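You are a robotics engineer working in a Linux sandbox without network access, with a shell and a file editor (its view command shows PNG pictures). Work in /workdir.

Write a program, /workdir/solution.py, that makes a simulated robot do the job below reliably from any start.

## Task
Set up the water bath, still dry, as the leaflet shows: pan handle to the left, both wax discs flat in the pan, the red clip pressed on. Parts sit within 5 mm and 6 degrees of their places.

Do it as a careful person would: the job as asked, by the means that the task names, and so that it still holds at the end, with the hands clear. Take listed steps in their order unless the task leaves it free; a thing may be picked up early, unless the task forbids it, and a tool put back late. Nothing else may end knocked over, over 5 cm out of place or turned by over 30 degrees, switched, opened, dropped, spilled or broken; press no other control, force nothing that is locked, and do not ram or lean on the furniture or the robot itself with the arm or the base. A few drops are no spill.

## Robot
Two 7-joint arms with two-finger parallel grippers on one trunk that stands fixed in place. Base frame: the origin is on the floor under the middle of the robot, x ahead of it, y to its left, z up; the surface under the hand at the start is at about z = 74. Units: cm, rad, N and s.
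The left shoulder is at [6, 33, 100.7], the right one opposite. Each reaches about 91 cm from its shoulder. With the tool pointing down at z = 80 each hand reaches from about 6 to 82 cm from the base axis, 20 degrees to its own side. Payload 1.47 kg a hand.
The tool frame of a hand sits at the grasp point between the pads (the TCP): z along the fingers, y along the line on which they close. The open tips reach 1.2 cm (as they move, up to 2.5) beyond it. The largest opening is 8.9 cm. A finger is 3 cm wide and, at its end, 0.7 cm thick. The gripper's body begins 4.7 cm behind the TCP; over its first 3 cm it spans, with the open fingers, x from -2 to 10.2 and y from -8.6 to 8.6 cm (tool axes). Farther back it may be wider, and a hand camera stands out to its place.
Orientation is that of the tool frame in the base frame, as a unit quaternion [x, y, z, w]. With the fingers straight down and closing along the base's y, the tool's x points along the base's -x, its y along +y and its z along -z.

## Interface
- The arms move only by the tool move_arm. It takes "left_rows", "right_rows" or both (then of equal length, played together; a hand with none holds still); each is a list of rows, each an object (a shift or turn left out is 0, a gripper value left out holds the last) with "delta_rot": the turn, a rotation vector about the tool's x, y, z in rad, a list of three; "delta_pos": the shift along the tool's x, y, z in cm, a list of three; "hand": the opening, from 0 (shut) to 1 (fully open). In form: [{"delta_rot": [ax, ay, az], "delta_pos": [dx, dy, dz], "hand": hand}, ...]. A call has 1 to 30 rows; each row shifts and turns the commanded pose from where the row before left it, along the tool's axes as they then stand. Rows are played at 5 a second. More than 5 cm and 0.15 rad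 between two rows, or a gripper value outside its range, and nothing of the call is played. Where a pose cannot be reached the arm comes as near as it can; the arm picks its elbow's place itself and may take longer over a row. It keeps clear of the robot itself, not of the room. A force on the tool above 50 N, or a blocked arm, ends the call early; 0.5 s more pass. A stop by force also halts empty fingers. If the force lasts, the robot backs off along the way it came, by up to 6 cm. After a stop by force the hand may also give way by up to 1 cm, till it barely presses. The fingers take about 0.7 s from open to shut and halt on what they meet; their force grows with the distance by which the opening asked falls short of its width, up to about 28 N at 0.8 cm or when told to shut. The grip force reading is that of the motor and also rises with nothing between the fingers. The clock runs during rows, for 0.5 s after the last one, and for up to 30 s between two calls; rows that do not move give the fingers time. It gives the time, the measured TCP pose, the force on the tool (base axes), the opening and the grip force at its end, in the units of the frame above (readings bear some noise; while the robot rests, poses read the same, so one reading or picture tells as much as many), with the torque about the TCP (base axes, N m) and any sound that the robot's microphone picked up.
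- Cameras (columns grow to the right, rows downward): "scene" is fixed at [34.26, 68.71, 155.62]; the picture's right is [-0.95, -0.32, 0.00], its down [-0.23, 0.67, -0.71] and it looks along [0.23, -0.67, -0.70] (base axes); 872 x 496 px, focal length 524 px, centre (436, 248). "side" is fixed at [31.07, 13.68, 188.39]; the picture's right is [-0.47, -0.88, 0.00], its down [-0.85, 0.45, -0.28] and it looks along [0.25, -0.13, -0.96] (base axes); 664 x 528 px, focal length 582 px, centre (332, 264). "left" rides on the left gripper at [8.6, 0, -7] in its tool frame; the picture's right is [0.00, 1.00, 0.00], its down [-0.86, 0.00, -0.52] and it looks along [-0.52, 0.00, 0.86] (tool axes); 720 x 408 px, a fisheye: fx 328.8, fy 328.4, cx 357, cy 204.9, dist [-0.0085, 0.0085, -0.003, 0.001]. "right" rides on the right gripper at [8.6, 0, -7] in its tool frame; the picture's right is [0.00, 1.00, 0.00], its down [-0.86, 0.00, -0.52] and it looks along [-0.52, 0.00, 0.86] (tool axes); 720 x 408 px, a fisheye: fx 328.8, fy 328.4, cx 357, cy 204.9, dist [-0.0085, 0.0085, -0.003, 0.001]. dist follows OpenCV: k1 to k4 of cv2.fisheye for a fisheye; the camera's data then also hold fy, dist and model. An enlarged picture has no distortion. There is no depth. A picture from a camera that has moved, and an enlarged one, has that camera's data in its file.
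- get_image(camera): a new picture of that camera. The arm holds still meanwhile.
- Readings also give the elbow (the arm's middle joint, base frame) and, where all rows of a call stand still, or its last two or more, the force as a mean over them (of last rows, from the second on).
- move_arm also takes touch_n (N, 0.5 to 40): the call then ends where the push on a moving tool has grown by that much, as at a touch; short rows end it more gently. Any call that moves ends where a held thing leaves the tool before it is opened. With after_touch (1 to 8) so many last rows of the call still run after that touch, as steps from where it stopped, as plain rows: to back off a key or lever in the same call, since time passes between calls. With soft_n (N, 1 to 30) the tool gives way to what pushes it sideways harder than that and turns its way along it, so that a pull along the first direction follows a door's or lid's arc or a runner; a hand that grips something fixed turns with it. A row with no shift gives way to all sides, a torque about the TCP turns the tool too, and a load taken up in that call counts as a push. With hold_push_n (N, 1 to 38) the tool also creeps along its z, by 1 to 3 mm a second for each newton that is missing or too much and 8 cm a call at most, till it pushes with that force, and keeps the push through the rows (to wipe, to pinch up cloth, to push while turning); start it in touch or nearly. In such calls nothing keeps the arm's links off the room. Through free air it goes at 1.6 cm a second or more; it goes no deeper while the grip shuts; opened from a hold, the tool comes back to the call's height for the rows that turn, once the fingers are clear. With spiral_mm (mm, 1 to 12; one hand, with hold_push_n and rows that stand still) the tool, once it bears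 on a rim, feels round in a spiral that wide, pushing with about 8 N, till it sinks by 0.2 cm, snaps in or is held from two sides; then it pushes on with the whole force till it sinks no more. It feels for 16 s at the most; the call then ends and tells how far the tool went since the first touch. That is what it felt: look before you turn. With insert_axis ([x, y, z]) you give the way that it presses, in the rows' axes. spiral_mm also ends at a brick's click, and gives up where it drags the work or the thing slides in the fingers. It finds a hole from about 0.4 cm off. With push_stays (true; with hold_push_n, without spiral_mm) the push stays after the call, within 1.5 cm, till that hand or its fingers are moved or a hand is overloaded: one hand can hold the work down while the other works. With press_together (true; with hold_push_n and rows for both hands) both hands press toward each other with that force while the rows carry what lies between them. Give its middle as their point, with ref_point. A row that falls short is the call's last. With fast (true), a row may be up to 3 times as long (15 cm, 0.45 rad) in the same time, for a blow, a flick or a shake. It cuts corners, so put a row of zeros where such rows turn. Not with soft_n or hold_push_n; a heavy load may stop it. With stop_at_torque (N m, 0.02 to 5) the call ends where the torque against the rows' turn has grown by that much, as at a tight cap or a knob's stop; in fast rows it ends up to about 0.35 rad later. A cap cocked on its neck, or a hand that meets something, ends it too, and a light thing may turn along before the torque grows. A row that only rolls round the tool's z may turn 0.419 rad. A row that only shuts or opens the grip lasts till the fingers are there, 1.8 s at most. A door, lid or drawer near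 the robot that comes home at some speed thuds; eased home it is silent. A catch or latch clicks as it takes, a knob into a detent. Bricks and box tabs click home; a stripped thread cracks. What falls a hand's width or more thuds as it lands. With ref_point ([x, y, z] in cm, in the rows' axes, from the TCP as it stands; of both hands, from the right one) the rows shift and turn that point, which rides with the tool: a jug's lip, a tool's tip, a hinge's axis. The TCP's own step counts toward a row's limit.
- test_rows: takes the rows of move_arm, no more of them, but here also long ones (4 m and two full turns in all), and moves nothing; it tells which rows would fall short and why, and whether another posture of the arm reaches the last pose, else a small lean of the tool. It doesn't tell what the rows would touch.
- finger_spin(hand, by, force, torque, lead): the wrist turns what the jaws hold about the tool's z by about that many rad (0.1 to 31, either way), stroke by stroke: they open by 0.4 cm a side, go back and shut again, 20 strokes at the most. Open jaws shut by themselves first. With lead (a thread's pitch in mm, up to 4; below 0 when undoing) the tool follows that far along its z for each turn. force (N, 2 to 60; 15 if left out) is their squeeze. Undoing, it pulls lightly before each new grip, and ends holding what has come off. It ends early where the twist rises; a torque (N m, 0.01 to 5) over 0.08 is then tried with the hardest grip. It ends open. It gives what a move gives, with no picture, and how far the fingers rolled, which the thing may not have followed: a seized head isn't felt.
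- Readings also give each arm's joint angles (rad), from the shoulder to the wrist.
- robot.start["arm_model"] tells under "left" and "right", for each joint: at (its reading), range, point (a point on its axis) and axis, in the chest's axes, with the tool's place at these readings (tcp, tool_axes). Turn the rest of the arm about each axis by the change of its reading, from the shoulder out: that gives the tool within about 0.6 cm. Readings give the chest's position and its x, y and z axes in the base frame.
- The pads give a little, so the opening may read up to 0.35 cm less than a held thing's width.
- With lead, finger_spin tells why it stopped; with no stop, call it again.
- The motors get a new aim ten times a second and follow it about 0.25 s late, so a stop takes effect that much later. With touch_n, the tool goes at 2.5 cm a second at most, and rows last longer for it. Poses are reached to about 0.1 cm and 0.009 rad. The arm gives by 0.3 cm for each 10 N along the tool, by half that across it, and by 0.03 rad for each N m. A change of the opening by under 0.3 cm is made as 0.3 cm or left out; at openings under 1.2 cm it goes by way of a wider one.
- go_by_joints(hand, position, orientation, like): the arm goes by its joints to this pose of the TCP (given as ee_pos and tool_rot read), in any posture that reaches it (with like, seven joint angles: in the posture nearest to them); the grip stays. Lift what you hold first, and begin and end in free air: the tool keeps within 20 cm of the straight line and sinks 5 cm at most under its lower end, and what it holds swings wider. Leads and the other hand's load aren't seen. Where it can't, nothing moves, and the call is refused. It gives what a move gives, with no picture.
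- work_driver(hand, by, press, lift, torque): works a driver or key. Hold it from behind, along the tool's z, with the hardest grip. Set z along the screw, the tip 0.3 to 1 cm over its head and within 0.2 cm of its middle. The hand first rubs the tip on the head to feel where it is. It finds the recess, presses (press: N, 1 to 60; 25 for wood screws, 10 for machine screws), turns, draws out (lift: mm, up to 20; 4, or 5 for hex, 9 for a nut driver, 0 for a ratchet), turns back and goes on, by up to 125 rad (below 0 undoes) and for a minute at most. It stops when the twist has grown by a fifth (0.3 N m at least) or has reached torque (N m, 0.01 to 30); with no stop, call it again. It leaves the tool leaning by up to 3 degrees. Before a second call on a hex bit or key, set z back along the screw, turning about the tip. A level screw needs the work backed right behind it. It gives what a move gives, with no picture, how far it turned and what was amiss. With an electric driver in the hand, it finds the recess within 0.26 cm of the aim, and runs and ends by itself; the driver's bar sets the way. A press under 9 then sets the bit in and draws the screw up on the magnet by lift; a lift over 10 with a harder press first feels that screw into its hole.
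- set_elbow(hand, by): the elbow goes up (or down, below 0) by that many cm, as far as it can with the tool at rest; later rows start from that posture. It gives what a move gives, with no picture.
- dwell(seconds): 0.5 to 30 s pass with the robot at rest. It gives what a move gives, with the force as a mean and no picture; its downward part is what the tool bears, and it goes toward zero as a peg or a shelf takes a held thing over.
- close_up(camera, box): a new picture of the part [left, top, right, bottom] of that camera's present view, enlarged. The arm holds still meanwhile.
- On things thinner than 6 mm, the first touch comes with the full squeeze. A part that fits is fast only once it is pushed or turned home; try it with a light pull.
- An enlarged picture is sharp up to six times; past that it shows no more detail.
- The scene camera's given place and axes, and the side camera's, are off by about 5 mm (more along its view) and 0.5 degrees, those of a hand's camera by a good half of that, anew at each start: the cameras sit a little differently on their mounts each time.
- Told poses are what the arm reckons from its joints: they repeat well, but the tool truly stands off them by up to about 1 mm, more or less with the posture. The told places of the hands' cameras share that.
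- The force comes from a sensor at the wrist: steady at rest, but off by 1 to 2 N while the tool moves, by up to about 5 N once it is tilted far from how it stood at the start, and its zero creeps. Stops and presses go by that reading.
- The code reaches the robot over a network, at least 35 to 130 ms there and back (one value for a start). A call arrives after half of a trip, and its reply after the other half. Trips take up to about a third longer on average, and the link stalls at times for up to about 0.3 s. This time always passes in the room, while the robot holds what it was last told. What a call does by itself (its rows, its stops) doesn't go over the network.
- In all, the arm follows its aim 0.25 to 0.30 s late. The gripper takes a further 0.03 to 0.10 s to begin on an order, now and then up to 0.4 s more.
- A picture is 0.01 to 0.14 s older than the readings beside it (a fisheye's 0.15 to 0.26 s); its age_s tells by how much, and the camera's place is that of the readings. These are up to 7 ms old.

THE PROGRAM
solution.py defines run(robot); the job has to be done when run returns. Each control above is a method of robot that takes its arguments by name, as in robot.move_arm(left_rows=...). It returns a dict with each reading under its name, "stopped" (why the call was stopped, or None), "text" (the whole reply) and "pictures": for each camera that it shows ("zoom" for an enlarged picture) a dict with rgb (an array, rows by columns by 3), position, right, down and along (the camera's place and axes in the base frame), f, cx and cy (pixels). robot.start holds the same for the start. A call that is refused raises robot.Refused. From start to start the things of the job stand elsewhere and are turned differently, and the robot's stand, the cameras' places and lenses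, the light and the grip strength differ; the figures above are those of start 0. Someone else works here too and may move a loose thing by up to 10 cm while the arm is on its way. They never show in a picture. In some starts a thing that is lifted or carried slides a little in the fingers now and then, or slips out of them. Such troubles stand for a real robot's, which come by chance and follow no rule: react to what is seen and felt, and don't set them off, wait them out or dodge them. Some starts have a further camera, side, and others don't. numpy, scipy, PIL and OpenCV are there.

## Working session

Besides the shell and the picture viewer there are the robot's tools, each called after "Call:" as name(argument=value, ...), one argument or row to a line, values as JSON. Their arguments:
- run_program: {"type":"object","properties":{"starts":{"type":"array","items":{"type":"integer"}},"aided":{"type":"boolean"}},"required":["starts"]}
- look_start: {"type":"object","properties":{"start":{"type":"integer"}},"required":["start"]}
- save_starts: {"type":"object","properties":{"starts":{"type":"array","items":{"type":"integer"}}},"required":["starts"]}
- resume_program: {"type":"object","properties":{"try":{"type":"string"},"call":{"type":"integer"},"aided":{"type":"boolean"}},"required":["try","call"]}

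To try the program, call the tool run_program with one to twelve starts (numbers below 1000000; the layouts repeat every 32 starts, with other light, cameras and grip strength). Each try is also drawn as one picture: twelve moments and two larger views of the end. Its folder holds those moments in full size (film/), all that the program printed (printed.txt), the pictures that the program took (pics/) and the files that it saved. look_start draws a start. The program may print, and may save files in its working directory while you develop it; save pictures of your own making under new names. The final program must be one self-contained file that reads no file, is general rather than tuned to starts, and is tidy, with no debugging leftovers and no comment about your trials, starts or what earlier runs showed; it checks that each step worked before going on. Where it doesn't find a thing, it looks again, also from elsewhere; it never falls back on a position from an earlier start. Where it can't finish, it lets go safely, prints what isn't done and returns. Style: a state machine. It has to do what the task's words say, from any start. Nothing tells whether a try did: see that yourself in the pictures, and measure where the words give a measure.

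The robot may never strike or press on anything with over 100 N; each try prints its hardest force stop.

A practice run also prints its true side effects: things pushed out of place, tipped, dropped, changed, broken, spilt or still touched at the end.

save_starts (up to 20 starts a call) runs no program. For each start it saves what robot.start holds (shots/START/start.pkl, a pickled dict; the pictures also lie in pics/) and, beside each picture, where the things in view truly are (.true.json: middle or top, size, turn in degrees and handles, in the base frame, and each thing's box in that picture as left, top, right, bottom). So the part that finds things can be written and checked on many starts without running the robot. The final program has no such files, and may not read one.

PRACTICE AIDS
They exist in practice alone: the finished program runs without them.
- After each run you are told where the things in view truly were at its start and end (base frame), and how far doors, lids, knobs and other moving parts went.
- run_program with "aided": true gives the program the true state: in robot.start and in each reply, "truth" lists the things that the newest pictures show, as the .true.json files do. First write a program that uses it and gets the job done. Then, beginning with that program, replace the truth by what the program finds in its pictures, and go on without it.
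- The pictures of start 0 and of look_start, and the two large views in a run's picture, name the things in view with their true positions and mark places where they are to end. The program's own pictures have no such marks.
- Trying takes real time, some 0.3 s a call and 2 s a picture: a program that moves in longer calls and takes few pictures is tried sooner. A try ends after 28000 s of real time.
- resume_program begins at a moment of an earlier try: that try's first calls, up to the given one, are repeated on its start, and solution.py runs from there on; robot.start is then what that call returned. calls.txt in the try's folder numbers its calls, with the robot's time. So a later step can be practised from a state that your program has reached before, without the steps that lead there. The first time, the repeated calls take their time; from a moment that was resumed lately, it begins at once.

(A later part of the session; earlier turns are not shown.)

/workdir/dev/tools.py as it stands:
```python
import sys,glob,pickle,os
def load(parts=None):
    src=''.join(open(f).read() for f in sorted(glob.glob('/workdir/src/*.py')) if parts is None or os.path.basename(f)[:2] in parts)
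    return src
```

View /workdir/tmp/a.png

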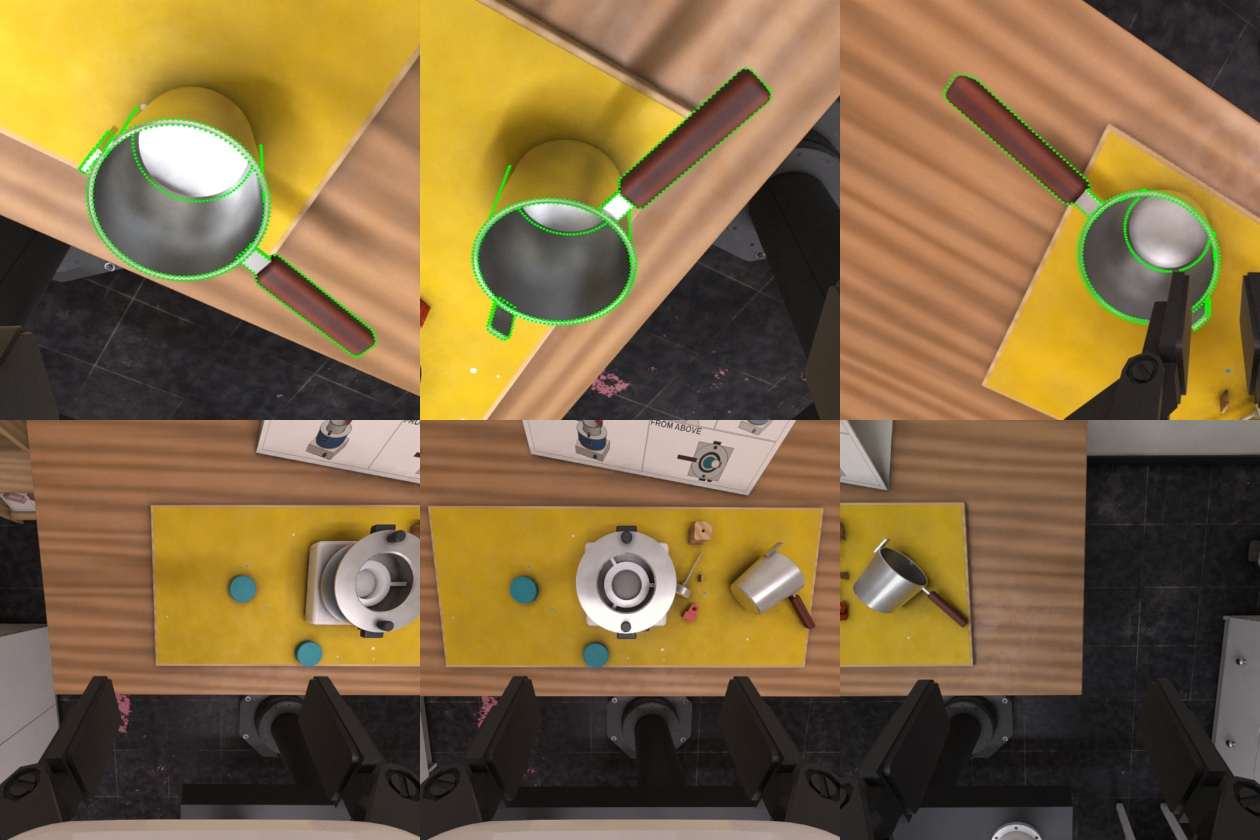

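```bash
cd /workdir; sed -n '/CHECK lower/,/CHECK pot/p' runs/036_start4/dev.txt | grep -v '^#\|leaf' | head -26 | cut -c1-190; echo; sed -n '/^#4[2-4][0-9] .*CHECK clip/,$p' runs/036_start4/dev.txt | grep -v 'CHOOSE\|leaf\|touch' | cut -c1-170
```

```text
  #42 inspect lower wax disc 0.81 [0.8  0.82] 255 d [-0.01 -0.03 -0.03  0.   -0.    0.  ] at [65.52 16.7  75.36] tilt 0.0 hd 0.0
  plan False 0.0 l w5.18 g6.8 c0.0 sl0 at[65.52 16.7  77.96] cam90 -> l w5.18 g5.9 c0.0 sl0 at[57.83 19.1  78.  ] cam0
  #45 glance lower wax disc 0.77 [0.77] 127 d [ 0.01  0.   -0.    0.    0.    0.  ] at [65.53 16.7  75.36] tilt 0.0 hd 0.0
  #52 measure_grip lower wax disc 0.79 [0.79] 111 d [ 0.06 -0.01 -0.09 -0.38 -0.22  0.  ] at [65.56 16.65 79.75] tilt 0.5 hd 0.3
   #53 move_arm stop: stopped in row 5 (left hand): the held thing left the tool; the commanded pose is now the measured one [] [-0.2 -0.1 -0.1]
  !! Trouble('the left arm stopped: stopped in row 5 (left hand): the held thing left the tool; the commanded pose is now the measured one') [(array([ 0.31,  0.55, -0.05,  1.71,  0.04,  0.88
  #81 inspect lower wax disc 0.83 [0.81 0.85] 255 d [ 0.15 -0.02 -0.05 -0.   -0.   -0.  ] at [64.26 17.27 75.35] tilt 0.0 hd -179.9
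  plan False 0.0 l w5.18 g6.8 c0.0 sl0 at[64.26 17.27 77.95] cam-90 -> l w5.18 g5.9 c0.0 sl0 at[57.83 19.1  78.  ] cam0
  #84 glance lower wax disc 0.75 [0.75] 127 d [-0.01 -0.   -0.   -0.    0.   -0.  ] at [64.25 17.27 75.35] tilt 0.0 hd -179.9
  #91 measure_grip lower wax disc 0.8 [0.8] 115 d [ 0.06 -0.01 -0.11 -0.5   0.1  -0.  ] at [64.26 17.3  79.79] tilt 0.2 hd 179.9
   #92 move_arm stop: stopped in row 7 (left hand): the held thing left the tool; the commanded pose is now the measured one [] [0.1 0.  0.1]
  !! Trouble('the left arm stopped: stopped in row 7 (left hand): the held thing left the tool; the commanded pose is now the measured one') [(array([ 0.15,  0.5 ,  0.12,  1.79, -0.07,  0.85
  #120 inspect lower wax disc 0.83 [0.81 0.85] 255 d [ 0.15 -0.03 -0.07 -0.   -0.   -0.  ] at [62.48 17.68 75.33] tilt 0.0 hd 90.3
  plan False 0.0 l w5.18 g6.8 c0.0 sl0 at[62.48 17.68 77.93] cam-135 -> l w5.18 g5.9 c0.0 sl0 at[57.83 19.1  78.  ] cam45
  #124 glance lower wax disc 0.77 [0.77] 127 d [ 0.03  0.05 -0.   -0.    0.   -0.  ] at [62.51 17.73 75.33] tilt 0.0 hd 90.3
  #131 measure_grip lower wax disc 0.83 [0.83] 115 d [-0.06  0.   -0.07 -0.05  0.47  0.  ] at [62.49 17.7  79.74] tilt 0.0 hd 90.7
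   #134 move_arm stop: stopped in row 12 (left hand): touch [] [0.  0.3 0.3]
  #143 inspect thermometer 0.75 [0.75 0.75] 338 d [ 0.1  -0.05 -0.04  0.08 -0.    1.15] at [77.26  1.88 77.2 ] tilt 90.6 hd 179.1
  #302 inspect lower wax disc 0.78 [0.85 0.72] 233 d [ 0.1   0.06  0.04 -0.17  0.18  0.  ] at [57.98 19.14 75.34] tilt 0.0 hd -90.0
  plan True 0.8 l w5.18 g6.8 c0.4 sl0 at[57.98 19.14 77.93] cam0 -> l w5.18 g5.9 c0.4 sl0 at[63.19  2.98 93.46] cam-30
  #306 glance lower wax disc 0.81 [0.81] 127 d [-0.03 -0.04 -0.   -0.   -0.    0.  ] at [57.95 19.1  75.34] tilt 0.0 hd -90.0
  #313 measure_grip lower wax disc 0.85 [0.85] 111 d [ 0.13 -0.   -0.06 -0.19  0.08 -0.  ] at [57.9  19.15 84.29] tilt 0.3 hd -90.0
  #316 measure_grip lower wax disc 0.76 [0.76] 111 d [-0.    0.    0.    0.12  0.02  0.  ] at [63.3   2.99 93.9 ] tilt 0.1 hd -119.5
  #318 glance pan 0.58 [0.58] 324 d [ 0.1  -0.08 -0.   -0.   -0.   -0.  ] at [63.41  2.79 83.17] tilt 0.0 hd -92.0
  #328 inspect lower wax disc 0.91 [0.93 0.88] 248 d [-0.16 -0.35 -0.1  -0.11 -0.05  0.  ] at [63.1   2.52 83.42] tilt 0.0 hd -119.7
  err [ 0.42 -0.14 -0.1 ] [0.45 0.  ]

#434 t817 w700 cpu91 CHECK clip
  #440 inspect pan 0.69 [0.67 0.7 ] 849 d [ 0.19  0.   -0.06  0.   -0.    0.02] at [63.35  3.07 83.09] tilt 0.0 hd -89.7
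  #448 inspect clip 0.86 [0.87 0.85] 366 d [ 0.23  0.68  0.08 15.38 -3.65  0.44] at [ 60.38 -11.12  75.48] tilt 0.0 hd -65.4
#448 t847 w718 cpu93 PLAN clip
  plan True 1.3 r w2.36 g3.2 c1.0 sl10 at[ 60.69 -11.8   78.74] cam-65 -> r w2.36 g3.1 c0.0 sl10 at[63.38 -1.35 95.  ] cam-90
#448 t847 w719 cpu94 PICK clip
  #451 glance clip 0.87 [0.87] 184 d [-0.01  0.02 -0.   -0.   -0.   -0.04] at [ 60.37 -11.11  75.48] tilt 0.0 hd -65.4
  #458 measure_grip clip 0.11 [0.11] 89 d [0. 0. 0. 0. 0. 0.] at [ 60.65 -11.87  79.92] tilt 3.1 hd -65.5
  !! Trouble('the clip is not seen in the fingers') [(array([ 0.41,  0.56, -0.13,  1.68,  0.29,  0.95,  1.26]), array([ 60.96, -12.54,  83.18]))]
#458 t861 w729 cpu94 RECOVER clip
   #459 move_arm stop: stopped in row 1 (right hand): the held thing left the tool; the commanded pose is now the measured one [] [-1.1 -0.8  0.5]
#460 t865 w731 cpu94 SURVEY clip
#479 t892 w751 cpu98 REVIEW clip
  #485 inspect collar 0.8 [0.78 0.81] 346 d [ 0.    0.02 -0.01  0.   -0.   -0.04] at [63.34  2.93 86.41] tilt 0.0 hd 89.7
  #491 inspect pan 0.66 [0.65 0.68] 831 d [-0.05 -0.04  0.06 -0.    0.   -0.04] at [63.3   3.03 83.15] tilt 0.0 hd -89.7
  #497 inspect upper wax disc 0.85 [0.82 0.89] 248 d [ 0.01 -0.01  0.02 -0.    0.   -0.  ] at [63.06  3.16 85.03] tilt 0.0 hd 30.6
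#497 t921 w772 cpu101 CHECK thermometer
  #504 inspect thermometer 0.78 [0.75 0.81] 322 d [-0.01 -0.08 -0.06 -0.68  0.15  0.28] at [77.25  1.84 77.16] tilt 90.6 hd -21.0
#504 t933 w779 cpu102 PLAN thermometer
#504 t933 w780 cpu103 CHECK clip
  #512 inspect clip 0.83 [0.82 0.84] 378 d [-0.09 -0.01  0.07 -0.   -0.    0.98] at [ 60.83 -11.99  75.47] tilt 0.0 hd -65.4
#512 t952 w792 cpu104 PLAN clip
  plan True 1.8 l w2.36 g3.2 c1.3 sl20 at[ 61.39 -13.21  78.86] cam-65 -> l w2.36 g3.1 c0.0 sl20 at[63.33 -1.98 95.18] cam-90
#512 t952 w792 cpu104 PICK clip
  #516 glance clip 0.84 [0.84] 148 d [ 0.04 -0.15 -0.   -0.   -0.   -0.07] at [ 60.88 -12.14  75.47] tilt 0.0 hd -65.5
  #523 measure_grip clip 0.82 [0.82] 141 d [ 0.32  0.01 -0.14  0.33 -1.71  0.08] at [59.18 -8.36 86.42] tilt 1.5 hd -65.7
#523 t979 w811 cpu105 CARRY clip
  #527 measure_grip clip 0.84 [0.84] 155 d [-0.02  0.03  0.02  0.47 -0.18  0.48] at [63.44 -0.66 95.02] tilt 0.7 hd -89.4
  #529 glance pan 0.75 [0.75] 122 d [ 0.04 -0.04 -0.   -0.    0.    0.  ] at [63.34  2.99 83.15] tilt 0.0 hd -89.7
#530 t987 w823 cpu106 PLACE clip
#576 t1051 w949 cpu106 CHECK clip
  #583 inspect clip 0.89 [0.87 0.91] 354 d [ 0.06 -0.09  0.14 -0.03  0.   -1.28] at [63.35 -0.71 91.94] tilt 0.0 hd -90.7
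  err [ 0.03 -0.01  0.14] [0.15 1.01]
#583 t1058 w955 cpu107 PRESS clip
   #595 move_arm stop:  ['heard: snap'] [-3.1 -5.3 21.3]
#600 t1085 w989 cpu107 REVIEW clip
  #607 inspect collar 0.68 [0.86 0.53] 325 d [-0.07  0.09  0.07 -0.   -0.    0.62] at [63.27  3.02 86.48] tilt 0.0 hd 90.4
  #614 inspect pan 0.68 [0.66 0.7 ] 743 d [ 0.33  0.13  0.1  -0.1  -3.07 -0.13] at [63.66  3.12 83.25] tilt 3.1 hd -89.8
  #620 inspect upper wax disc 0.75 [0.75 0.75] 247 d [-0.09  0.11  0.26  0.   -0.   -0.  ] at [62.97  3.26 85.3 ] tilt 0.0 hd 30.6
  #627 inspect clip 0.86 [0.86 0.86] 422 d [-0.07  0.18 -0.03  0.   -0.   -0.45] at [63.27 -0.53 91.91] tilt 0.0 hd -90.1
#627 t1116 w1014 cpu110 ADJUST pan
  #634 glance pan 0.45 [0.45] 253 d [0. 0. 0. 0. 0. 0.] at [63.66  3.12 83.25] tilt 3.1 hd -89.8
  !! Lost('the pan is not where it was') [(array([ 0.1 ,  0.45,  0.5 ,  1.5 , -0.25,  1.2 , -1.46]), array([59.25,  5.19, 97.31]))]
#634 t1134 w1024 cpu110 FINISH pan
  * FINAL pot:0.26/0.6 tri:0.12/0.1 col:0.25/0.1 pan:0.50/3.1 low:0.27/0.0 upp:0.44/0.0 cli:0.06/3.1 the:NO
end #637 t1144 w1029
```

```bash
cd /workdir; sed -n '/PRESS clip/,$p' runs/036_start2/dev.txt | grep -v 'CHOOSE\|leaf\|inspect collar\|inspect upper' | cut -c1-170 | head -70
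```

```text
#311 t565 w509 cpu51 PRESS clip
   #314 move_arm stop: stopped in row 7 (left hand): touch [] [-0.3  0.5  0.7]
   #329 move_arm stop:  ['heard: snap'] [-1.3 -1.8 36.6]
#334 t595 w548 cpu51 REVIEW clip
  #348 inspect pan 0.66 [0.68 0.65] 730 d [ 0.01  0.02  0.12  0.   -0.   -0.56] at [68.07  7.95 83.16] tilt 0.0 hd -90.5
  #361 inspect clip 0.86 [0.84 0.88] 412 d [ 0.06  0.12 -0.17  0.    0.   -0.2 ] at [68.03  4.33 91.73] tilt 0.0 hd -90.2
#361 t631 w572 cpu55 CHECK thermometer
  #368 inspect thermometer 0.77 [0.77 0.77] 331 d [-0.23 -0.3  -0.09 -0.16 -0.22  0.22] at [76.78 24.73 77.16] tilt 90.0 hd 54.5
#368 t647 w580 cpu55 PLAN thermometer
  !! Trouble('the thermometer cannot be grasped where it lies') [(array([ 0.1 ,  0.55, -0.01,  1.46, -0.03,  0.82,  0.12]), array([74.7 , 27.03, 94.34]))]
#368 t647 w587 cpu61 RECOVER thermometer
#369 t654 w590 cpu61 SURVEY thermometer
#388 t679 w607 cpu63 REVIEW thermometer
  #401 inspect pan 0.65 [0.66 0.64] 745 d [-0.05  0.07 -0.04  0.    0.   -0.02] at [68.02  8.02 83.12] tilt 0.0 hd -90.6
  #415 inspect clip 0.83 [0.84 0.83] 397 d [-0.02 -0.    0.06 -0.   -0.   -0.23] at [68.01  4.33 91.8 ] tilt 0.0 hd -90.4
#415 t720 w632 cpu66 CHECK thermometer
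  #424 inspect thermometer 0.76 [0.76 0.76] 331 d [ 0.02  0.02 -0.14  0.7   0.91 -0.21] at [76.78 24.72 77.11] tilt 90.9 hd 58.4
#424 t742 w643 cpu66 PLAN thermometer
  plan False 1.6 l w3.78 g5.4 c1.6 sl9 at[77.17 24.21 78.16] cam142 -> l w3.78 g4.5 c0.0 sl0 at[70.98 31.79 78.23] cam-90
#424 t742 w645 cpu69 PICK thermometer
  #428 glance thermometer 0.76 [0.76] 170 d [ 0.02 -0.01  0.    0.   -0.    0.12] at [76.8  24.71 77.11] tilt 90.9 hd 58.5
  #435 measure_grip thermometer 0.74 [0.74] 150 d [-0.01  0.    0.06 -0.    0.14 -0.42] at [76.02 23.6  86.06] tilt 90.6 hd 55.9
#435 t762 w659 cpu69 SET_DOWN thermometer
   #440 move_arm stop: stopped in row 11 (left hand): touch [] [-0.3  0.6  0.6]
#442 t782 w678 cpu70 CHECK thermometer
  #448 inspect thermometer 0.81 [0.79 0.83] 337 d [ 0.24 -0.13 -0.05 -0.28  0.    0.58] at [71.21 31.04 77.18] tilt 90.6 hd -98.2
#448 t792 w684 cpu70 PLAN thermometer
  plan True 1.7 l w3.78 g5.4 c0.2 sl36 at[71.21 31.95 78.61] cam-90 -> l w3.78 g4.5 c0.8 sl55 at[67.65  6.56 95.89] cam105
#448 t792 w684 cpu71 PICK thermometer
  #451 glance thermometer 0.84 [0.84] 130 d [ 0.05  0.02  0.    0.   -0.   -0.24] at [71.26 31.06 77.18] tilt 90.6 hd -98.2
  #458 measure_grip thermometer 0.82 [0.82] 151 d [ 0.    0.04  0.02  0.15 -2.08 -0.21] at [71.27 34.46 82.13] tilt 92.5 hd -90.9
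#458 t810 w697 cpu71 CARRY thermometer
  #461 measure_grip thermometer 0.78 [0.78] 150 d [-0.4  -0.01 -0.06 -0.13  0.19  0.2 ] at [ 67.92   5.26 102.72] tilt 0.4 hd -75.6
  #463 glance clip 0.75 [0.75] 225 d [ 0.05 -0.05  0.   -0.    0.   -0.  ] at [68.06  4.28 91.8 ] tilt 0.0 hd -90.4
  #466 measure_grip thermometer 0.78 [0.78] 144 d [ 0.   -0.   -0.01 -0.03 -0.03  0.05] at [ 68.06   4.96 103.06] tilt 0.5 hd -75.1
  #468 glance clip 0.75 [0.75] 227 d [-0.   -0.01  0.   -0.    0.   -0.  ] at [68.05  4.27 91.8 ] tilt 0.0 hd -90.4
#469 t825 w714 cpu73 PLACE thermometer
   #470 move_arm stop: stopped in row 15 (left hand): touch [] [-0.7  1.2  1.1]
   #473 move_arm stop: stopped in row 8 (left hand): touch [] [-0.7  1.3  1.1]
   #476 move_arm stop: stopped in row 9 (left hand): touch [] [-0.7  0.7  1.1]
   #479 move_arm stop: stopped in row 11 (left hand): touch [] [-0.6  1.5  0.1]
   #482 move_arm stop: stopped in row 7 (left hand): touch [] [-0.6  0.7  0.7]
   #485 move_arm stop: stopped in row 10 (left hand): touch [] [-0.9  0.9  1.1]
   #488 move_arm stop: stopped in row 11 (left hand): touch [] [-0.9  1.2 -0.4]
   #491 move_arm stop: stopped in row 10 (left hand): touch [] [-0.9  1.2 -0.1]
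   #494 move_arm stop: stopped in row 8 (left hand): touch [] [-0.5  0.9  1. ]
   #497 move_arm stop: stopped in row 8 (left hand): touch [] [-0.6  1.2  0.6]
   #500 move_arm stop: stopped in row 11 (left hand): touch [] [-0.7  1.2  0.1]
   #503 move_arm stop: stopped in row 9 (left hand): touch [] [-0.5  1.2  0.1]
   #506 move_arm stop: stopped in row 10 (left hand): touch [] [-0.4  1.1  0.7]
   #509 move_arm stop: stopped in row 12 (left hand): touch [] [-0.6  1.1  0.3]
   #512 move_arm stop: stopped in row 10 (left hand): touch [] [-0.3  0.7  0.9]
   #516 move_arm stop: stopped in row 28 (left hand): touch [] [-0.3  0.9  0.5]
#519 t906 w826 cpu73 CHECK thermometer
  #527 inspect thermometer 0.26 [0.41 0.18] 210 d [0. 0. 0. 0. 0. 0.] at [68.53  5.11 95.  ] tilt 6.0 hd -75.3
  !! Lost('the thermometer is not where it was') [(array([-0.3 ,  0.62,  0.48,  1.4 ,  0.73,  1.18, -1.77]), array([ 68.51,  12.73, 100.28]))]
#527 t920 w836 cpu74 RECOVER thermometer
#528 t921 w837 cpu74 SURVEY thermometer
#567 t995 w923 cpu111 REVIEW thermometer
  #580 inspect pan 0.63 [0.62 0.64] 759 d [-0.19 -0.49 -0.02 -0.    0.   -5.68] at [67.83  7.53 83.1 ] tilt 0.0 hd -96.2
  !! Lost('the upper wax disc is not where it was') [(array([ 0.99,  0.35, -0.28,  1.82, -1.05,  0.95,  1.91]), array([60.3 ,  3.55, 97.2 ]))]
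#587 t1038 w951 cpu113 RECOVER thermometer
#588 t1040 w952 cpu113 SURVEY thermometer
#628 t1117 w1035 cpu151 REVIEW thermometer
  #642 inspect pan 0.65 [0.63 0.66] 777 d [-0.    0.01  0.07  0.   -0.   -0.03] at [67.83  7.54 83.17] tilt 0.0 hd -96.3
  #648 inspect lower wax disc 0.62 [0.64 0.59] 228 d [ 0.34  0.71  1.7   0.   -0.    0.  ] at [68.26  8.52 85.12] tilt 0.0 hd 179.9
  #655 inspect clip 0.89 [0.87 0.91] 397 d [-0.61 -0.33 -0.04 -0.    0.   -5.76] at [67.44  3.94 91.76] tilt 0.0 hd -96.2
#655 t1171 w1071 cpu154 ADJUST pan
  #658 glance pan 0.69 [0.69] 353 d [-0.02  0.07 -0.    0.   -0.    0.  ] at [67.81  7.62 83.16] tilt 0.0 hd -96.3
   #660 move_arm stop: stopped in row 11 (left hand): touch [] [0.2 2.  1.1]
```

```bash
cd /workdir; ls; wc -l src/*.py; ls runs | tail -20; cat dev/b.py; cat dev/s.py
```

```text
dev
pics
runs
shots
solution.py
src
start0
tmp
   19 src/00_head.py
  295 src/10_geometry.py
  113 src/20_shapes.py
  185 src/30_edges.py
  241 src/40_search.py
  209 src/50_arm.py
  212 src/60_parts.py
  276 src/70_planner.py
  314 src/80_skills.py
  263 src/90_job.py
 2127 total
025_start5
026_start5
027_start5
028_start5
029_start5
030_start0
030_start1
030_start2
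030_start3
031_start3
032_start3
033_start3
034_start1
035_start3
036_start1
036_start2
036_start4
036_start6
036_start7
036_start8
# usage: b.py "{opts}" [extra files]   |  b.py final
import sys; sys.path.insert(0,'/workdir/dev')
from tools import load
s=load()
if sys.argv[1:]!=['final']:
    s+=open('/workdir/dev/h.py').read().replace('__OPT__',sys.argv[1] if len(sys.argv)>1 else '{}')
    for f in sys.argv[2:]: s+='\n'+open(f).read()
open('/workdir/solution.py','w').write(s); compile(s,'solution.py','exec')
# short digest of dev.txt:  s.py RUN [RUN..]
import sys,glob,re
for pat in sys.argv[1:]:
  for f in sorted(glob.glob(f'/workdir/runs/{pat}*/dev.txt'),key=lambda f:int(re.search(r'start(\d+)',f)[1])):
    out=[]; name=''
    for l in open(f):
        l=l.rstrip()
        if l.startswith('#'):
            w=l.split(); name=' '.join(w[5:])[:5].strip()
            if w[4] in('RECOVER','ADJUST','NUDGE'): out.append(f'{w[0]}{w[4][:3]}')
        elif l.startswith('  err'):
            v=re.findall(r'\[([^\]]*)\]',l)[1].split(); out.append(f'{name}:{float(v[0]):.2f}/{float(v[1]):.1f}')
        elif l.startswith('  plan False'): out.append(f'via({name})')
        elif l.startswith('  !!'): out.append('!!'+l[5:].split(' [(')[0][:110])
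        elif l.startswith('  leaf'):
            if 'leaf False' in l or 'False_' in l or not l.endswith('[]'): out.append('SURVEY?'+l[:13]+l[l.rindex('['):])
        elif l.startswith('  *'): out.append(l[3:])
        elif l.startswith('end'): out.append(l)
        elif 'Traceback' in l: out.append('CRASH')
    print(f.split('/')[-2],' '.join(out))
```

```bash
cd /workdir; cat src/00_head.py src/10_geometry.py src/20_shapes.py
```

```text
"""Set up the water bath as its leaflet shows it.

The parts are found by fitting edge models to close-ups of the hand cameras.  Grasps and
places are chosen against a collision and reach model, and a state machine puts the parts
on in the leaflet's order, checking each one.  Units: cm, N, rad.
"""
import heapq
import itertools
from contextlib import suppress
from dataclasses import dataclass, field
from enum import Enum, auto
from functools import cached_property, lru_cache

import cv2
import numpy as np
from scipy import ndimage
from scipy.spatial import ConvexHull
from scipy.spatial.transform import Rotation


# ---------------------------------------------------------------------------------------------
# Poses and solids
# ---------------------------------------------------------------------------------------------

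EX, EY, EZ = np.eye(3)
DEG = np.pi / 180


def unit(v):
    v = np.asarray(v, float)
    return v / np.maximum(np.linalg.norm(v, axis=-1, keepdims=True), 1e-12)


def wrap(angle, period=2 * np.pi):
    return (angle + period / 2) % period - period / 2


def turn(rotvec):
    return Rotation.from_rotvec(rotvec).as_matrix()


def rotvec(R):
    return Rotation.from_matrix(R).as_rotvec()


def turn_onto(a, b):
    """The smallest rotation that takes direction a to direction b."""
    axis = np.cross(a, b)
    if np.linalg.norm(axis) < 1e-9:
        axis = np.cross(a, EX if abs(a[0]) < 0.9 else EY)
    return turn(unit(axis) * angle_between(a, b))


def angle_between(a, b):
    return np.arccos(np.clip(np.sum(unit(a) * unit(b), axis=-1), -1, 1))


def pose(p=(0, 0, 0), R=None):
    T = np.eye(4)
    T[:3, 3] = p
    if R is not None:
        T[:3, :3] = R
    return T


def inverse(T):
    return pose(-T[:3, :3].T @ T[:3, 3], T[:3, :3].T)


def apply(T, points):
    return np.asarray(points, float) @ T[:3, :3].T + T[:3, 3]


def shifted(T, shift):
    return pose(T[:3, 3] + shift, T[:3, :3])


def nudged(T, step, about):
    """T shifted by step[:3] and turned by step[3:] about a point."""
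    R = turn(step[3:])
    return pose(about + step[:3] + R @ (T[:3, 3] - about), R @ T[:3, :3])


def blend(a, b, share):
    return pose(a[:3, 3] + share * (b[:3, 3] - a[:3, 3]),
                a[:3, :3] @ turn(share * rotvec(a[:3, :3].T @ b[:3, :3])))


def separation(a, b):
    """The distance and the angle between two poses."""
    return np.linalg.norm(a[:3, 3] - b[:3, 3]), np.linalg.norm(rotvec(a[:3, :3].T @ b[:3, :3]))


def heading(T):
    return np.arctan2(T[1, 0], T[0, 0])


def tilt(T):
    return angle_between(T[:3, 2], EZ)


def levelled(T, centre):
    """T turned about a point of its own frame till its z stands upright."""
    return nudged(T, np.concatenate([np.zeros(3), rotvec(turn_onto(T[:3, 2], EZ))]), apply(T, centre))


def ring_points(count):
    a = np.arange(count) * 2 * np.pi / count
    return np.stack([np.cos(a), np.sin(a), 0 * a], axis=1)


def edge_rows(points, tangent, face_a, face_b, crease):
    """Edge samples as rows: point, tangent, the normals of both faces, and whether the edge
    shows where it is no outline."""
    columns = [np.broadcast_to(c, np.shape(points)) for c in (points, tangent, face_a, face_b)]
    return np.hstack(columns + [np.full((len(points), 1), float(crease))])


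def line_points(a, b, spacing):
    count = max(1, int(np.linalg.norm(b - a) / spacing + 0.37))
    return a + np.outer((np.arange(count) + 0.5) / count, b - a)


class Tube:
    """A hollow or full cylinder along z.  `rims` names the circles that show as edges: outer
    (o) or inner (i), top (t) or bottom (b)."""

    def __init__(self, inner, outer, z0, z1, at=(0, 0), rims="ot ob it ib", sides=True):
        self.inner, self.outer, self.z0, self.z1 = inner, outer, z0, z1
        self.at = np.array([at[0], at[1], 0.0])
        self.rims, self.sides = rims.split(), sides

    def edges(self, spacing):
        rows = []
        for rim in self.rims:
            radius, side = (self.outer, 1) if rim[0] == "o" else (self.inner, -1)
            z, face = (self.z1, EZ) if rim[1] == "t" else (self.z0, -EZ)
            if radius > 0:
                out = ring_points(max(12, int(2 * np.pi * radius / spacing + 0.37)))
                rows.append(edge_rows(self.at + radius * out + z * EZ, np.cross(EZ, out),
                                      face, side * out, True))
        if self.sides:
            half = turn(EZ * np.pi / 64)
            for out in ring_points(64):
                foot = self.at + self.outer * out
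                line = line_points(foot + self.z0 * EZ, foot + self.z1 * EZ, spacing)
                rows.append(edge_rows(line, EZ, half @ out, half.T @ out, False))
        return rows

    def distance(self, points):
        r = np.hypot(points[..., 0] - self.at[0], points[..., 1] - self.at[1])
        dr = np.maximum(r - self.outer, self.inner - r) if self.inner else r - self.outer
        dz = np.maximum(points[..., 2] - self.z1, self.z0 - points[..., 2])
        return np.hypot(np.maximum(dr, 0), np.maximum(dz, 0)) + np.minimum(np.maximum(dr, dz), 0)

    def blocks(self, points, eye, grow):
        """Which of the lines from the points to the eye pass through the solid."""
        start, way = points - self.at, eye - points
        dz = np.where(np.abs(way[:, 2]) < 1e-9, 1e-9, way[:, 2])
        ta, tb = (self.z0 - grow - start[:, 2]) / dz, (self.z1 + grow - start[:, 2]) / dz
        a = np.sum(way[:, :2] ** 2, axis=1) + 1e-12
        mid = -np.sum(way[:, :2] * start[:, :2], axis=1) / a
        miss = np.sum((start[:, :2] + mid[:, None] * way[:, :2]) ** 2, axis=1)
        half = np.sqrt(np.maximum((self.outer + grow) ** 2 - miss, 0) / a)
        near = np.maximum(np.maximum(np.minimum(ta, tb), mid - half), 0)
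        far = np.minimum(np.minimum(np.maximum(ta, tb), mid + half), 1)
        if not self.inner:
            return near < far
        half = np.sqrt(np.maximum((self.inner - grow) ** 2 - miss, 0) / a)
        return (near < far) & ((near < mid - half) | (far > mid + half))

    def outline(self):
        ring = self.at + self.outer * ring_points(24)
        return np.vstack([ring + self.z0 * EZ, ring + self.z1 * EZ])

    def skin(self, spacing):
        spacing = min(spacing, 0.8)
        levels = np.linspace(self.z0, self.z1, int((self.z1 - self.z0) / spacing) + 2)
        radii = np.linspace(self.inner, self.outer, int((self.outer - self.inner) / spacing) + 2)
        circles = [(self.outer, z) for z in levels]
        circles += [(r, z) for r in radii[:-1] for z in (self.z0, self.z1)]
        return np.vstack([self.at + r * ring_points(int(2 * np.pi * r / spacing) + 4) + z * EZ
                          for r, z in circles])


class Hull:
    """The convex hull of some corners.  `shows` is "all", "outline" or "none"."""

    def __init__(self, corners, shows="all"):
        self.hull = ConvexHull(np.asarray(corners, float))
        self.planes = np.unique(np.round(self.hull.equations, 6), axis=0)
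        self.shows = shows

    def _lines(self):
        hull = self.hull
        for i, (triangle, neighbours) in enumerate(zip(hull.simplices, hull.neighbors)):
            for k, j in enumerate(neighbours):
                na, nb = hull.equations[i, :3], hull.equations[j, :3]
                if i < j and na @ nb < 0.9999:
                    ends = sorted(np.delete(triangle, k))
                    yield ends, na, nb

    def edges(self, spacing):
        rows = []
        if self.shows != "none":
            for ends, na, nb in sorted(self._lines(), key=lambda line: line[0]):
                a, b = self.hull.points[ends]
                if np.linalg.norm(b - a) > spacing / 2:
                    rows.append(edge_rows(line_points(a, b, spacing), unit(b - a), na, nb,
                                          self.shows == "all" and na @ nb < 0.6))
        return rows

    def distance(self, points):
        return np.max(points @ self.planes[:, :3].T + self.planes[:, 3], axis=-1)

    def blocks(self, points, eye, grow):
        height = points @ self.planes[:, :3].T + self.planes[:, 3] - grow
        rate = (eye - points) @ self.planes[:, :3].T
        t = -height / np.where(np.abs(rate) < 1e-9, 1e-9, rate)
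        leaving = rate > -1e-9
        near = np.maximum(np.where(leaving, 0, t).max(axis=1), 0)
        far = np.minimum(np.where(leaving, t, 1).min(axis=1), 1)
        return near < far

    def outline(self):
        return self.hull.points[self.hull.vertices]

    def skin(self, spacing):
        points = [self.outline()]
        points += [line_points(*self.hull.points[ends], spacing) for ends, _, _ in self._lines()]
        for a, b, c in self.hull.points[self.hull.simplices]:
            n = int(np.sqrt(np.linalg.norm(np.cross(b - a, c - a))) / spacing) + 1
            points += [[a + (b - a) * i / n + (c - a) * j / n]
                       for i in range(1, n) for j in range(1, n - i + 1)]
        return np.vstack(points)


def box_corners(x, y, z):
    return np.array(list(itertools.product(x, y, z)), float)


def box(x, y, z, shows="all", bevel=0.0, yaw=0.0):
    """A box between pairs of limits, its edges cut back by `bevel`, turned about z."""
    if bevel:
        limits = np.sort([x, y, z], axis=1)
        inset = limits + [bevel, -bevel]
        corners = np.vstack([box_corners(*[limits[k] if k == axis else inset[k] for k in range(3)])
                             for axis in range(3)])
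    else:
        corners = box_corners(x, y, z)
    return Hull(corners @ turn(EZ * yaw).T, shows)


def prism(outline, z0, z1, shows="all"):
    return Hull([(x, y, z) for x, y in outline for z in (z0, z1)], shows)


def both(value):
    return -value, value


class Shape:
    """A rigid thing: solids in its own frame, with samples of its edges and of its skin.
    `marks` add edges but no matter."""

    def __init__(self, solids, spacing=0.4, marks=()):
        self.solids, self.spacing, self.marks = list(solids), spacing, list(marks)
        outlines = [solid.outline() for solid in self.solids]
        self.bounds = [(o.min(axis=0), o.max(axis=0)) for o in outlines]
        self.outline = np.vstack(outlines)
        self.centre = (self.outline.min(axis=0) + self.outline.max(axis=0)) / 2
        self.radius = np.linalg.norm(self.outline - self.centre, axis=1).max()

    @cached_property
    def edges(self):
        return np.vstack([rows for solid in self.solids + self.marks
                          for rows in solid.edges(self.spacing)])

    @cached_property
    def skin(self):
        return np.vstack([solid.skin(np.clip(np.linalg.norm(high - low) / 12, 0.4, 2.5))
                          for solid, (low, high) in zip(self.solids, self.bounds)])

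    def gap_to(self, points, most):
        """The least distance from the points to the shape, up to `most`."""
        points = points[np.sum((points - self.centre) ** 2, axis=1) < (self.radius + most) ** 2]
        for solid, (low, high) in zip(self.solids, self.bounds):
            near = points[np.all((points > low - abs(most)) & (points < high + abs(most)), axis=1)]
            if len(near):
                most = min(most, solid.distance(near).min())
        return most

    def blocks(self, points, eye, grow):
        way = eye - points
        along = np.sum((self.centre - points) * way, axis=1) / np.sum(way ** 2, axis=1)
        nearest = points + np.clip(along, 0, 1)[:, None] * way
        near = np.linalg.norm(nearest - self.centre, axis=1) < self.radius + grow
        hidden = np.zeros(len(points), bool)
        if near.any():
            hidden[near] = np.any([s.blocks(points[near], eye, grow) for s in self.solids], axis=0)
        return hidden


def clearance(shape, T, things, most):
    """The least distance, up to `most`, between a shape at pose T and (shape, pose) pairs."""
    centre, least = apply(T, shape.centre), most
    for other, place in things:
        if np.linalg.norm(apply(place, other.centre) - centre) < shape.radius + other.radius + least:
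            relative = inverse(place) @ T
            gap = other.gap_to(apply(relative, shape.skin), max(least, 1.0))
            if gap < 1.0 and other.radius < 20:
                gap = shape.gap_to(apply(inverse(relative), other.skin), gap)
            least = min(least, gap)
    return least

# ---------------------------------------------------------------------------------------------
# The things and the hand.  A part's origin is the middle of its foot.  In the finished bath all
# parts have the warmer's axes: x to the robot's right, y away from it.
# ---------------------------------------------------------------------------------------------

PLATE_TOP, BOARD_THICKNESS = 5.75, 1.3
TAB_X, TAB_TOP = 4.635, 10.2
SLOT_X, EYE_X, CLIP_TOP = 0.962, -0.83, 2.2
STEM_LENGTH = 7.6

WARMER = Shape([Tube(0, 6.43, 4.9, PLATE_TOP - 0.1, rims="ot", sides=False),
                box(both(7.47), both(7.47), (0.53, 4.92), "outline", bevel=0.5),
                box((2.4, 4.5), (-8.8, -7.4), (1.4, 3.5), "none")], 0.5)
BOARD = Shape([box(both(38), (-17, 15), (-BOARD_THICKNESS, 0))], 1.0)
TABLE = Shape([box(both(90), (-21, 60), (-9, -BOARD_THICKNESS), "none")])
BLOCK = Shape([box((12, 15), (8, 11), (0, 4.6))], 0.2)
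PEG = Shape([box((14.35, 14.65), (0.8, 2.2), (0, 1.9))], 0.1)


def leaflet_shape(half_width, height=26.5):
    """The leaning leaflet; its origin is the middle of its front lower edge."""
    depth = 0.71 * height
    face = [(x, y, z) for x in both(half_width) for y, z in ((0, 0), (depth, height))]
    return Shape([Hull(face + [(x, depth + 1, 0) for x in both(half_width)], "outline")], 1.0)


LEAFLET = leaflet_shape(21)
LEAFLET_ROOM, LEAFLET_ROOM_PLACE = leaflet_shape(38), pose((0, 16, -BOARD_THICKNESS))

POT = Shape([Tube(6.9, 7.16, 5.7, 5.92, rims="ot it", sides=False),
             Tube(6.9, 7.05, 0.5, 5.7, rims=""),
             Tube(0, 6.9, 0, 0.25, rims="", sides=False)]
            + [box(both(1.54), (s * 7.0, s * 8.73), (3.75, 5.1), "outline", bevel=0.15)
               for s in both(1)], 0.5)
TRIVET = Shape([Tube(2.575, 3.79, 0, 1.62)]
               + [box((3.5, 6.5), both(0.27), (0, 1.6), yaw=k * 120 * DEG) for k in range(3)], 0.3)
COLLAR = Shape([Tube(4.58, 7.6, 0.8, 1.04, rims="ot it", sides=False),
                Tube(6.2, 6.7, 0, 0.8, rims="", sides=False)]
               + [Tube(0, 0.78, 1.04, 2.72, at=(0, s * 6.4), rims="ot") for s in both(1)], 0.4,
               marks=[Tube(4.39, 5, 0.75, 1, rims="ib", sides=False)])
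PAN = Shape([Tube(4.23, 4.485, 8.2, 8.41, rims="ot it", sides=False),
             Tube(4.1, 4.21, 0.3, 8.2, rims=""),
             Tube(0, 4.1, 0, 0.22, rims="", sides=False),
             Hull(np.vstack([box_corners((4.487, 4.783), both(0.68), (7.86, TAB_TOP - 0.18)),
                             box_corners((4.487, 4.783), both(0.5), (TAB_TOP,))])),
             box((-14.45, -5.83), both(0.87), (7.14, 8.51), "outline", bevel=0.25),
             box((-6, -4.3), both(0.59), (7.75, 7.98))], 0.25,
            marks=[Tube(3.93, 5, 0.27, 1, rims="ib", sides=False)])
DISC = Shape([Tube(0, 2.6, 0.15, 1.45, sides=False), Tube(0, 2.45, 0, 1.6, sides=False)], 0.3)
CLIP = Shape([box((0.274, 1.65), both(1.18), (0, CLIP_TOP)),
              prism([(x, s * y) for x, y in ((0.32, 0.8), (-1.23, 0.8), (-1.63, 0.4))
                     for s in both(1)], 1.03, CLIP_TOP + 0.03)], 0.12,
             marks=[Tube(0, 0.47, 1, CLIP_TOP + 0.03, at=(EYE_X, 0), rims="ot", sides=False)])
THERMOMETER = Shape([Tube(0, 1.89, 0, 1.22), Tube(0, 0.42, -1.0, 0.02, rims=""),
                     Tube(0, 0.14, 0.5 - STEM_LENGTH, -0.5, rims=""),
                     Hull(np.vstack([0.14 * ring_points(12) + (0.5 - STEM_LENGTH) * EZ,
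                                     [-STEM_LENGTH * EZ]]), "outline")], 0.2)

FULL_GAP, PAD_CORNER = 8.9, 1.4
CAMERA_MOUNT = pose((8.625, 0, -7.09), turn(-31.144 * DEG * EY) @ turn(90 * DEG * EZ))
HAND_BODY = Hull(np.vstack([box_corners(both(2.3), both(5.05), (-4.7,)),
                            box_corners(both(3.8), both(5.05), (-16,))]), "none")
WRIST = [box((-5.8, -3.3), both(1.6), (-12, -8.2), "none"),
         Hull(apply(CAMERA_MOUNT, box_corners(both(1.5), both(1.5), (-2.9, 0.2))), "none"),
         Hull(np.vstack([box_corners((3, 4), both(0.7), (-13.2, -11.6)),
                         box_corners((8.5, 10), both(0.7), (-10, -8.2))]), "none"),
         Tube(0, 4.8, -21, -15, rims="", sides=False),
         prism(10 * ring_points(8)[:, :2], -30, -20, "none")]


def finger_reach(gap):
    """How far the fingertips stand beyond the TCP at an opening."""
    return np.sqrt(5.5 ** 2 - (gap / 2 - 0.9) ** 2) - 3.04


def finger_solids(gap, side):
    y, tip = gap / 2, finger_reach(gap)

    def slab(half_outline, y0, y1):
        return Hull([(s * x, side * (y + dy), tip - depth) for x, depth in half_outline
                     for s in both(1) for dy in (y0, y1)], "outline")

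    def link(joints, radius, half_width, shows):
        return Hull([(x, side * (cy + a), cz + b) for x in both(half_width) for cy, cz in joints
                     for a, b, _ in radius * ring_points(12)], shows)

    pivot = (y + 2.6, tip - 6.05)
    inner_pivot = (y + 1.09, tip - 4.58)
    swing = unit(np.subtract(pivot, (3.5, -9.09)))
    knuckle = pivot + 1.6 * swing[::-1] * [1, -1] - 0.5 * swing
    return [slab([(1.57, 3.99), (1.57, 0.37), (1.46, 0.11), (1.2, 0)], 0.2, 0.69),
            slab([(1.545, 3.86), (1.545, 0.33), (1.3, 0.09)], 0.01, 0.2),
            slab([(0.73, 4.2), (0.73, 1.38), (0.63, 1.01), (0.37, 0.75), (0, 0.65)], 0.69, 1.4),
            link([inner_pivot, (2, -7.59)], 0.6, 1.32, "outline"),
            link([inner_pivot, pivot], 0.68, 0.9, "none"),
            link([pivot, knuckle, (4.5, -9.09)], 0.7, 0.7, "none")]


@lru_cache(maxsize=None)
def _hand_shape(gap, whole):
    return Shape(finger_solids(gap, 1) + finger_solids(gap, -1) + [HAND_BODY] + WRIST * whole, 0.15)


def fingers_shape(gap):
    """What the hand's own camera can see of it."""
    return _hand_shape(round(float(gap), 2), False)


def hand_shape(gap):
    """All that must keep clear of things."""
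    return _hand_shape(round(float(gap), 1), True)
```

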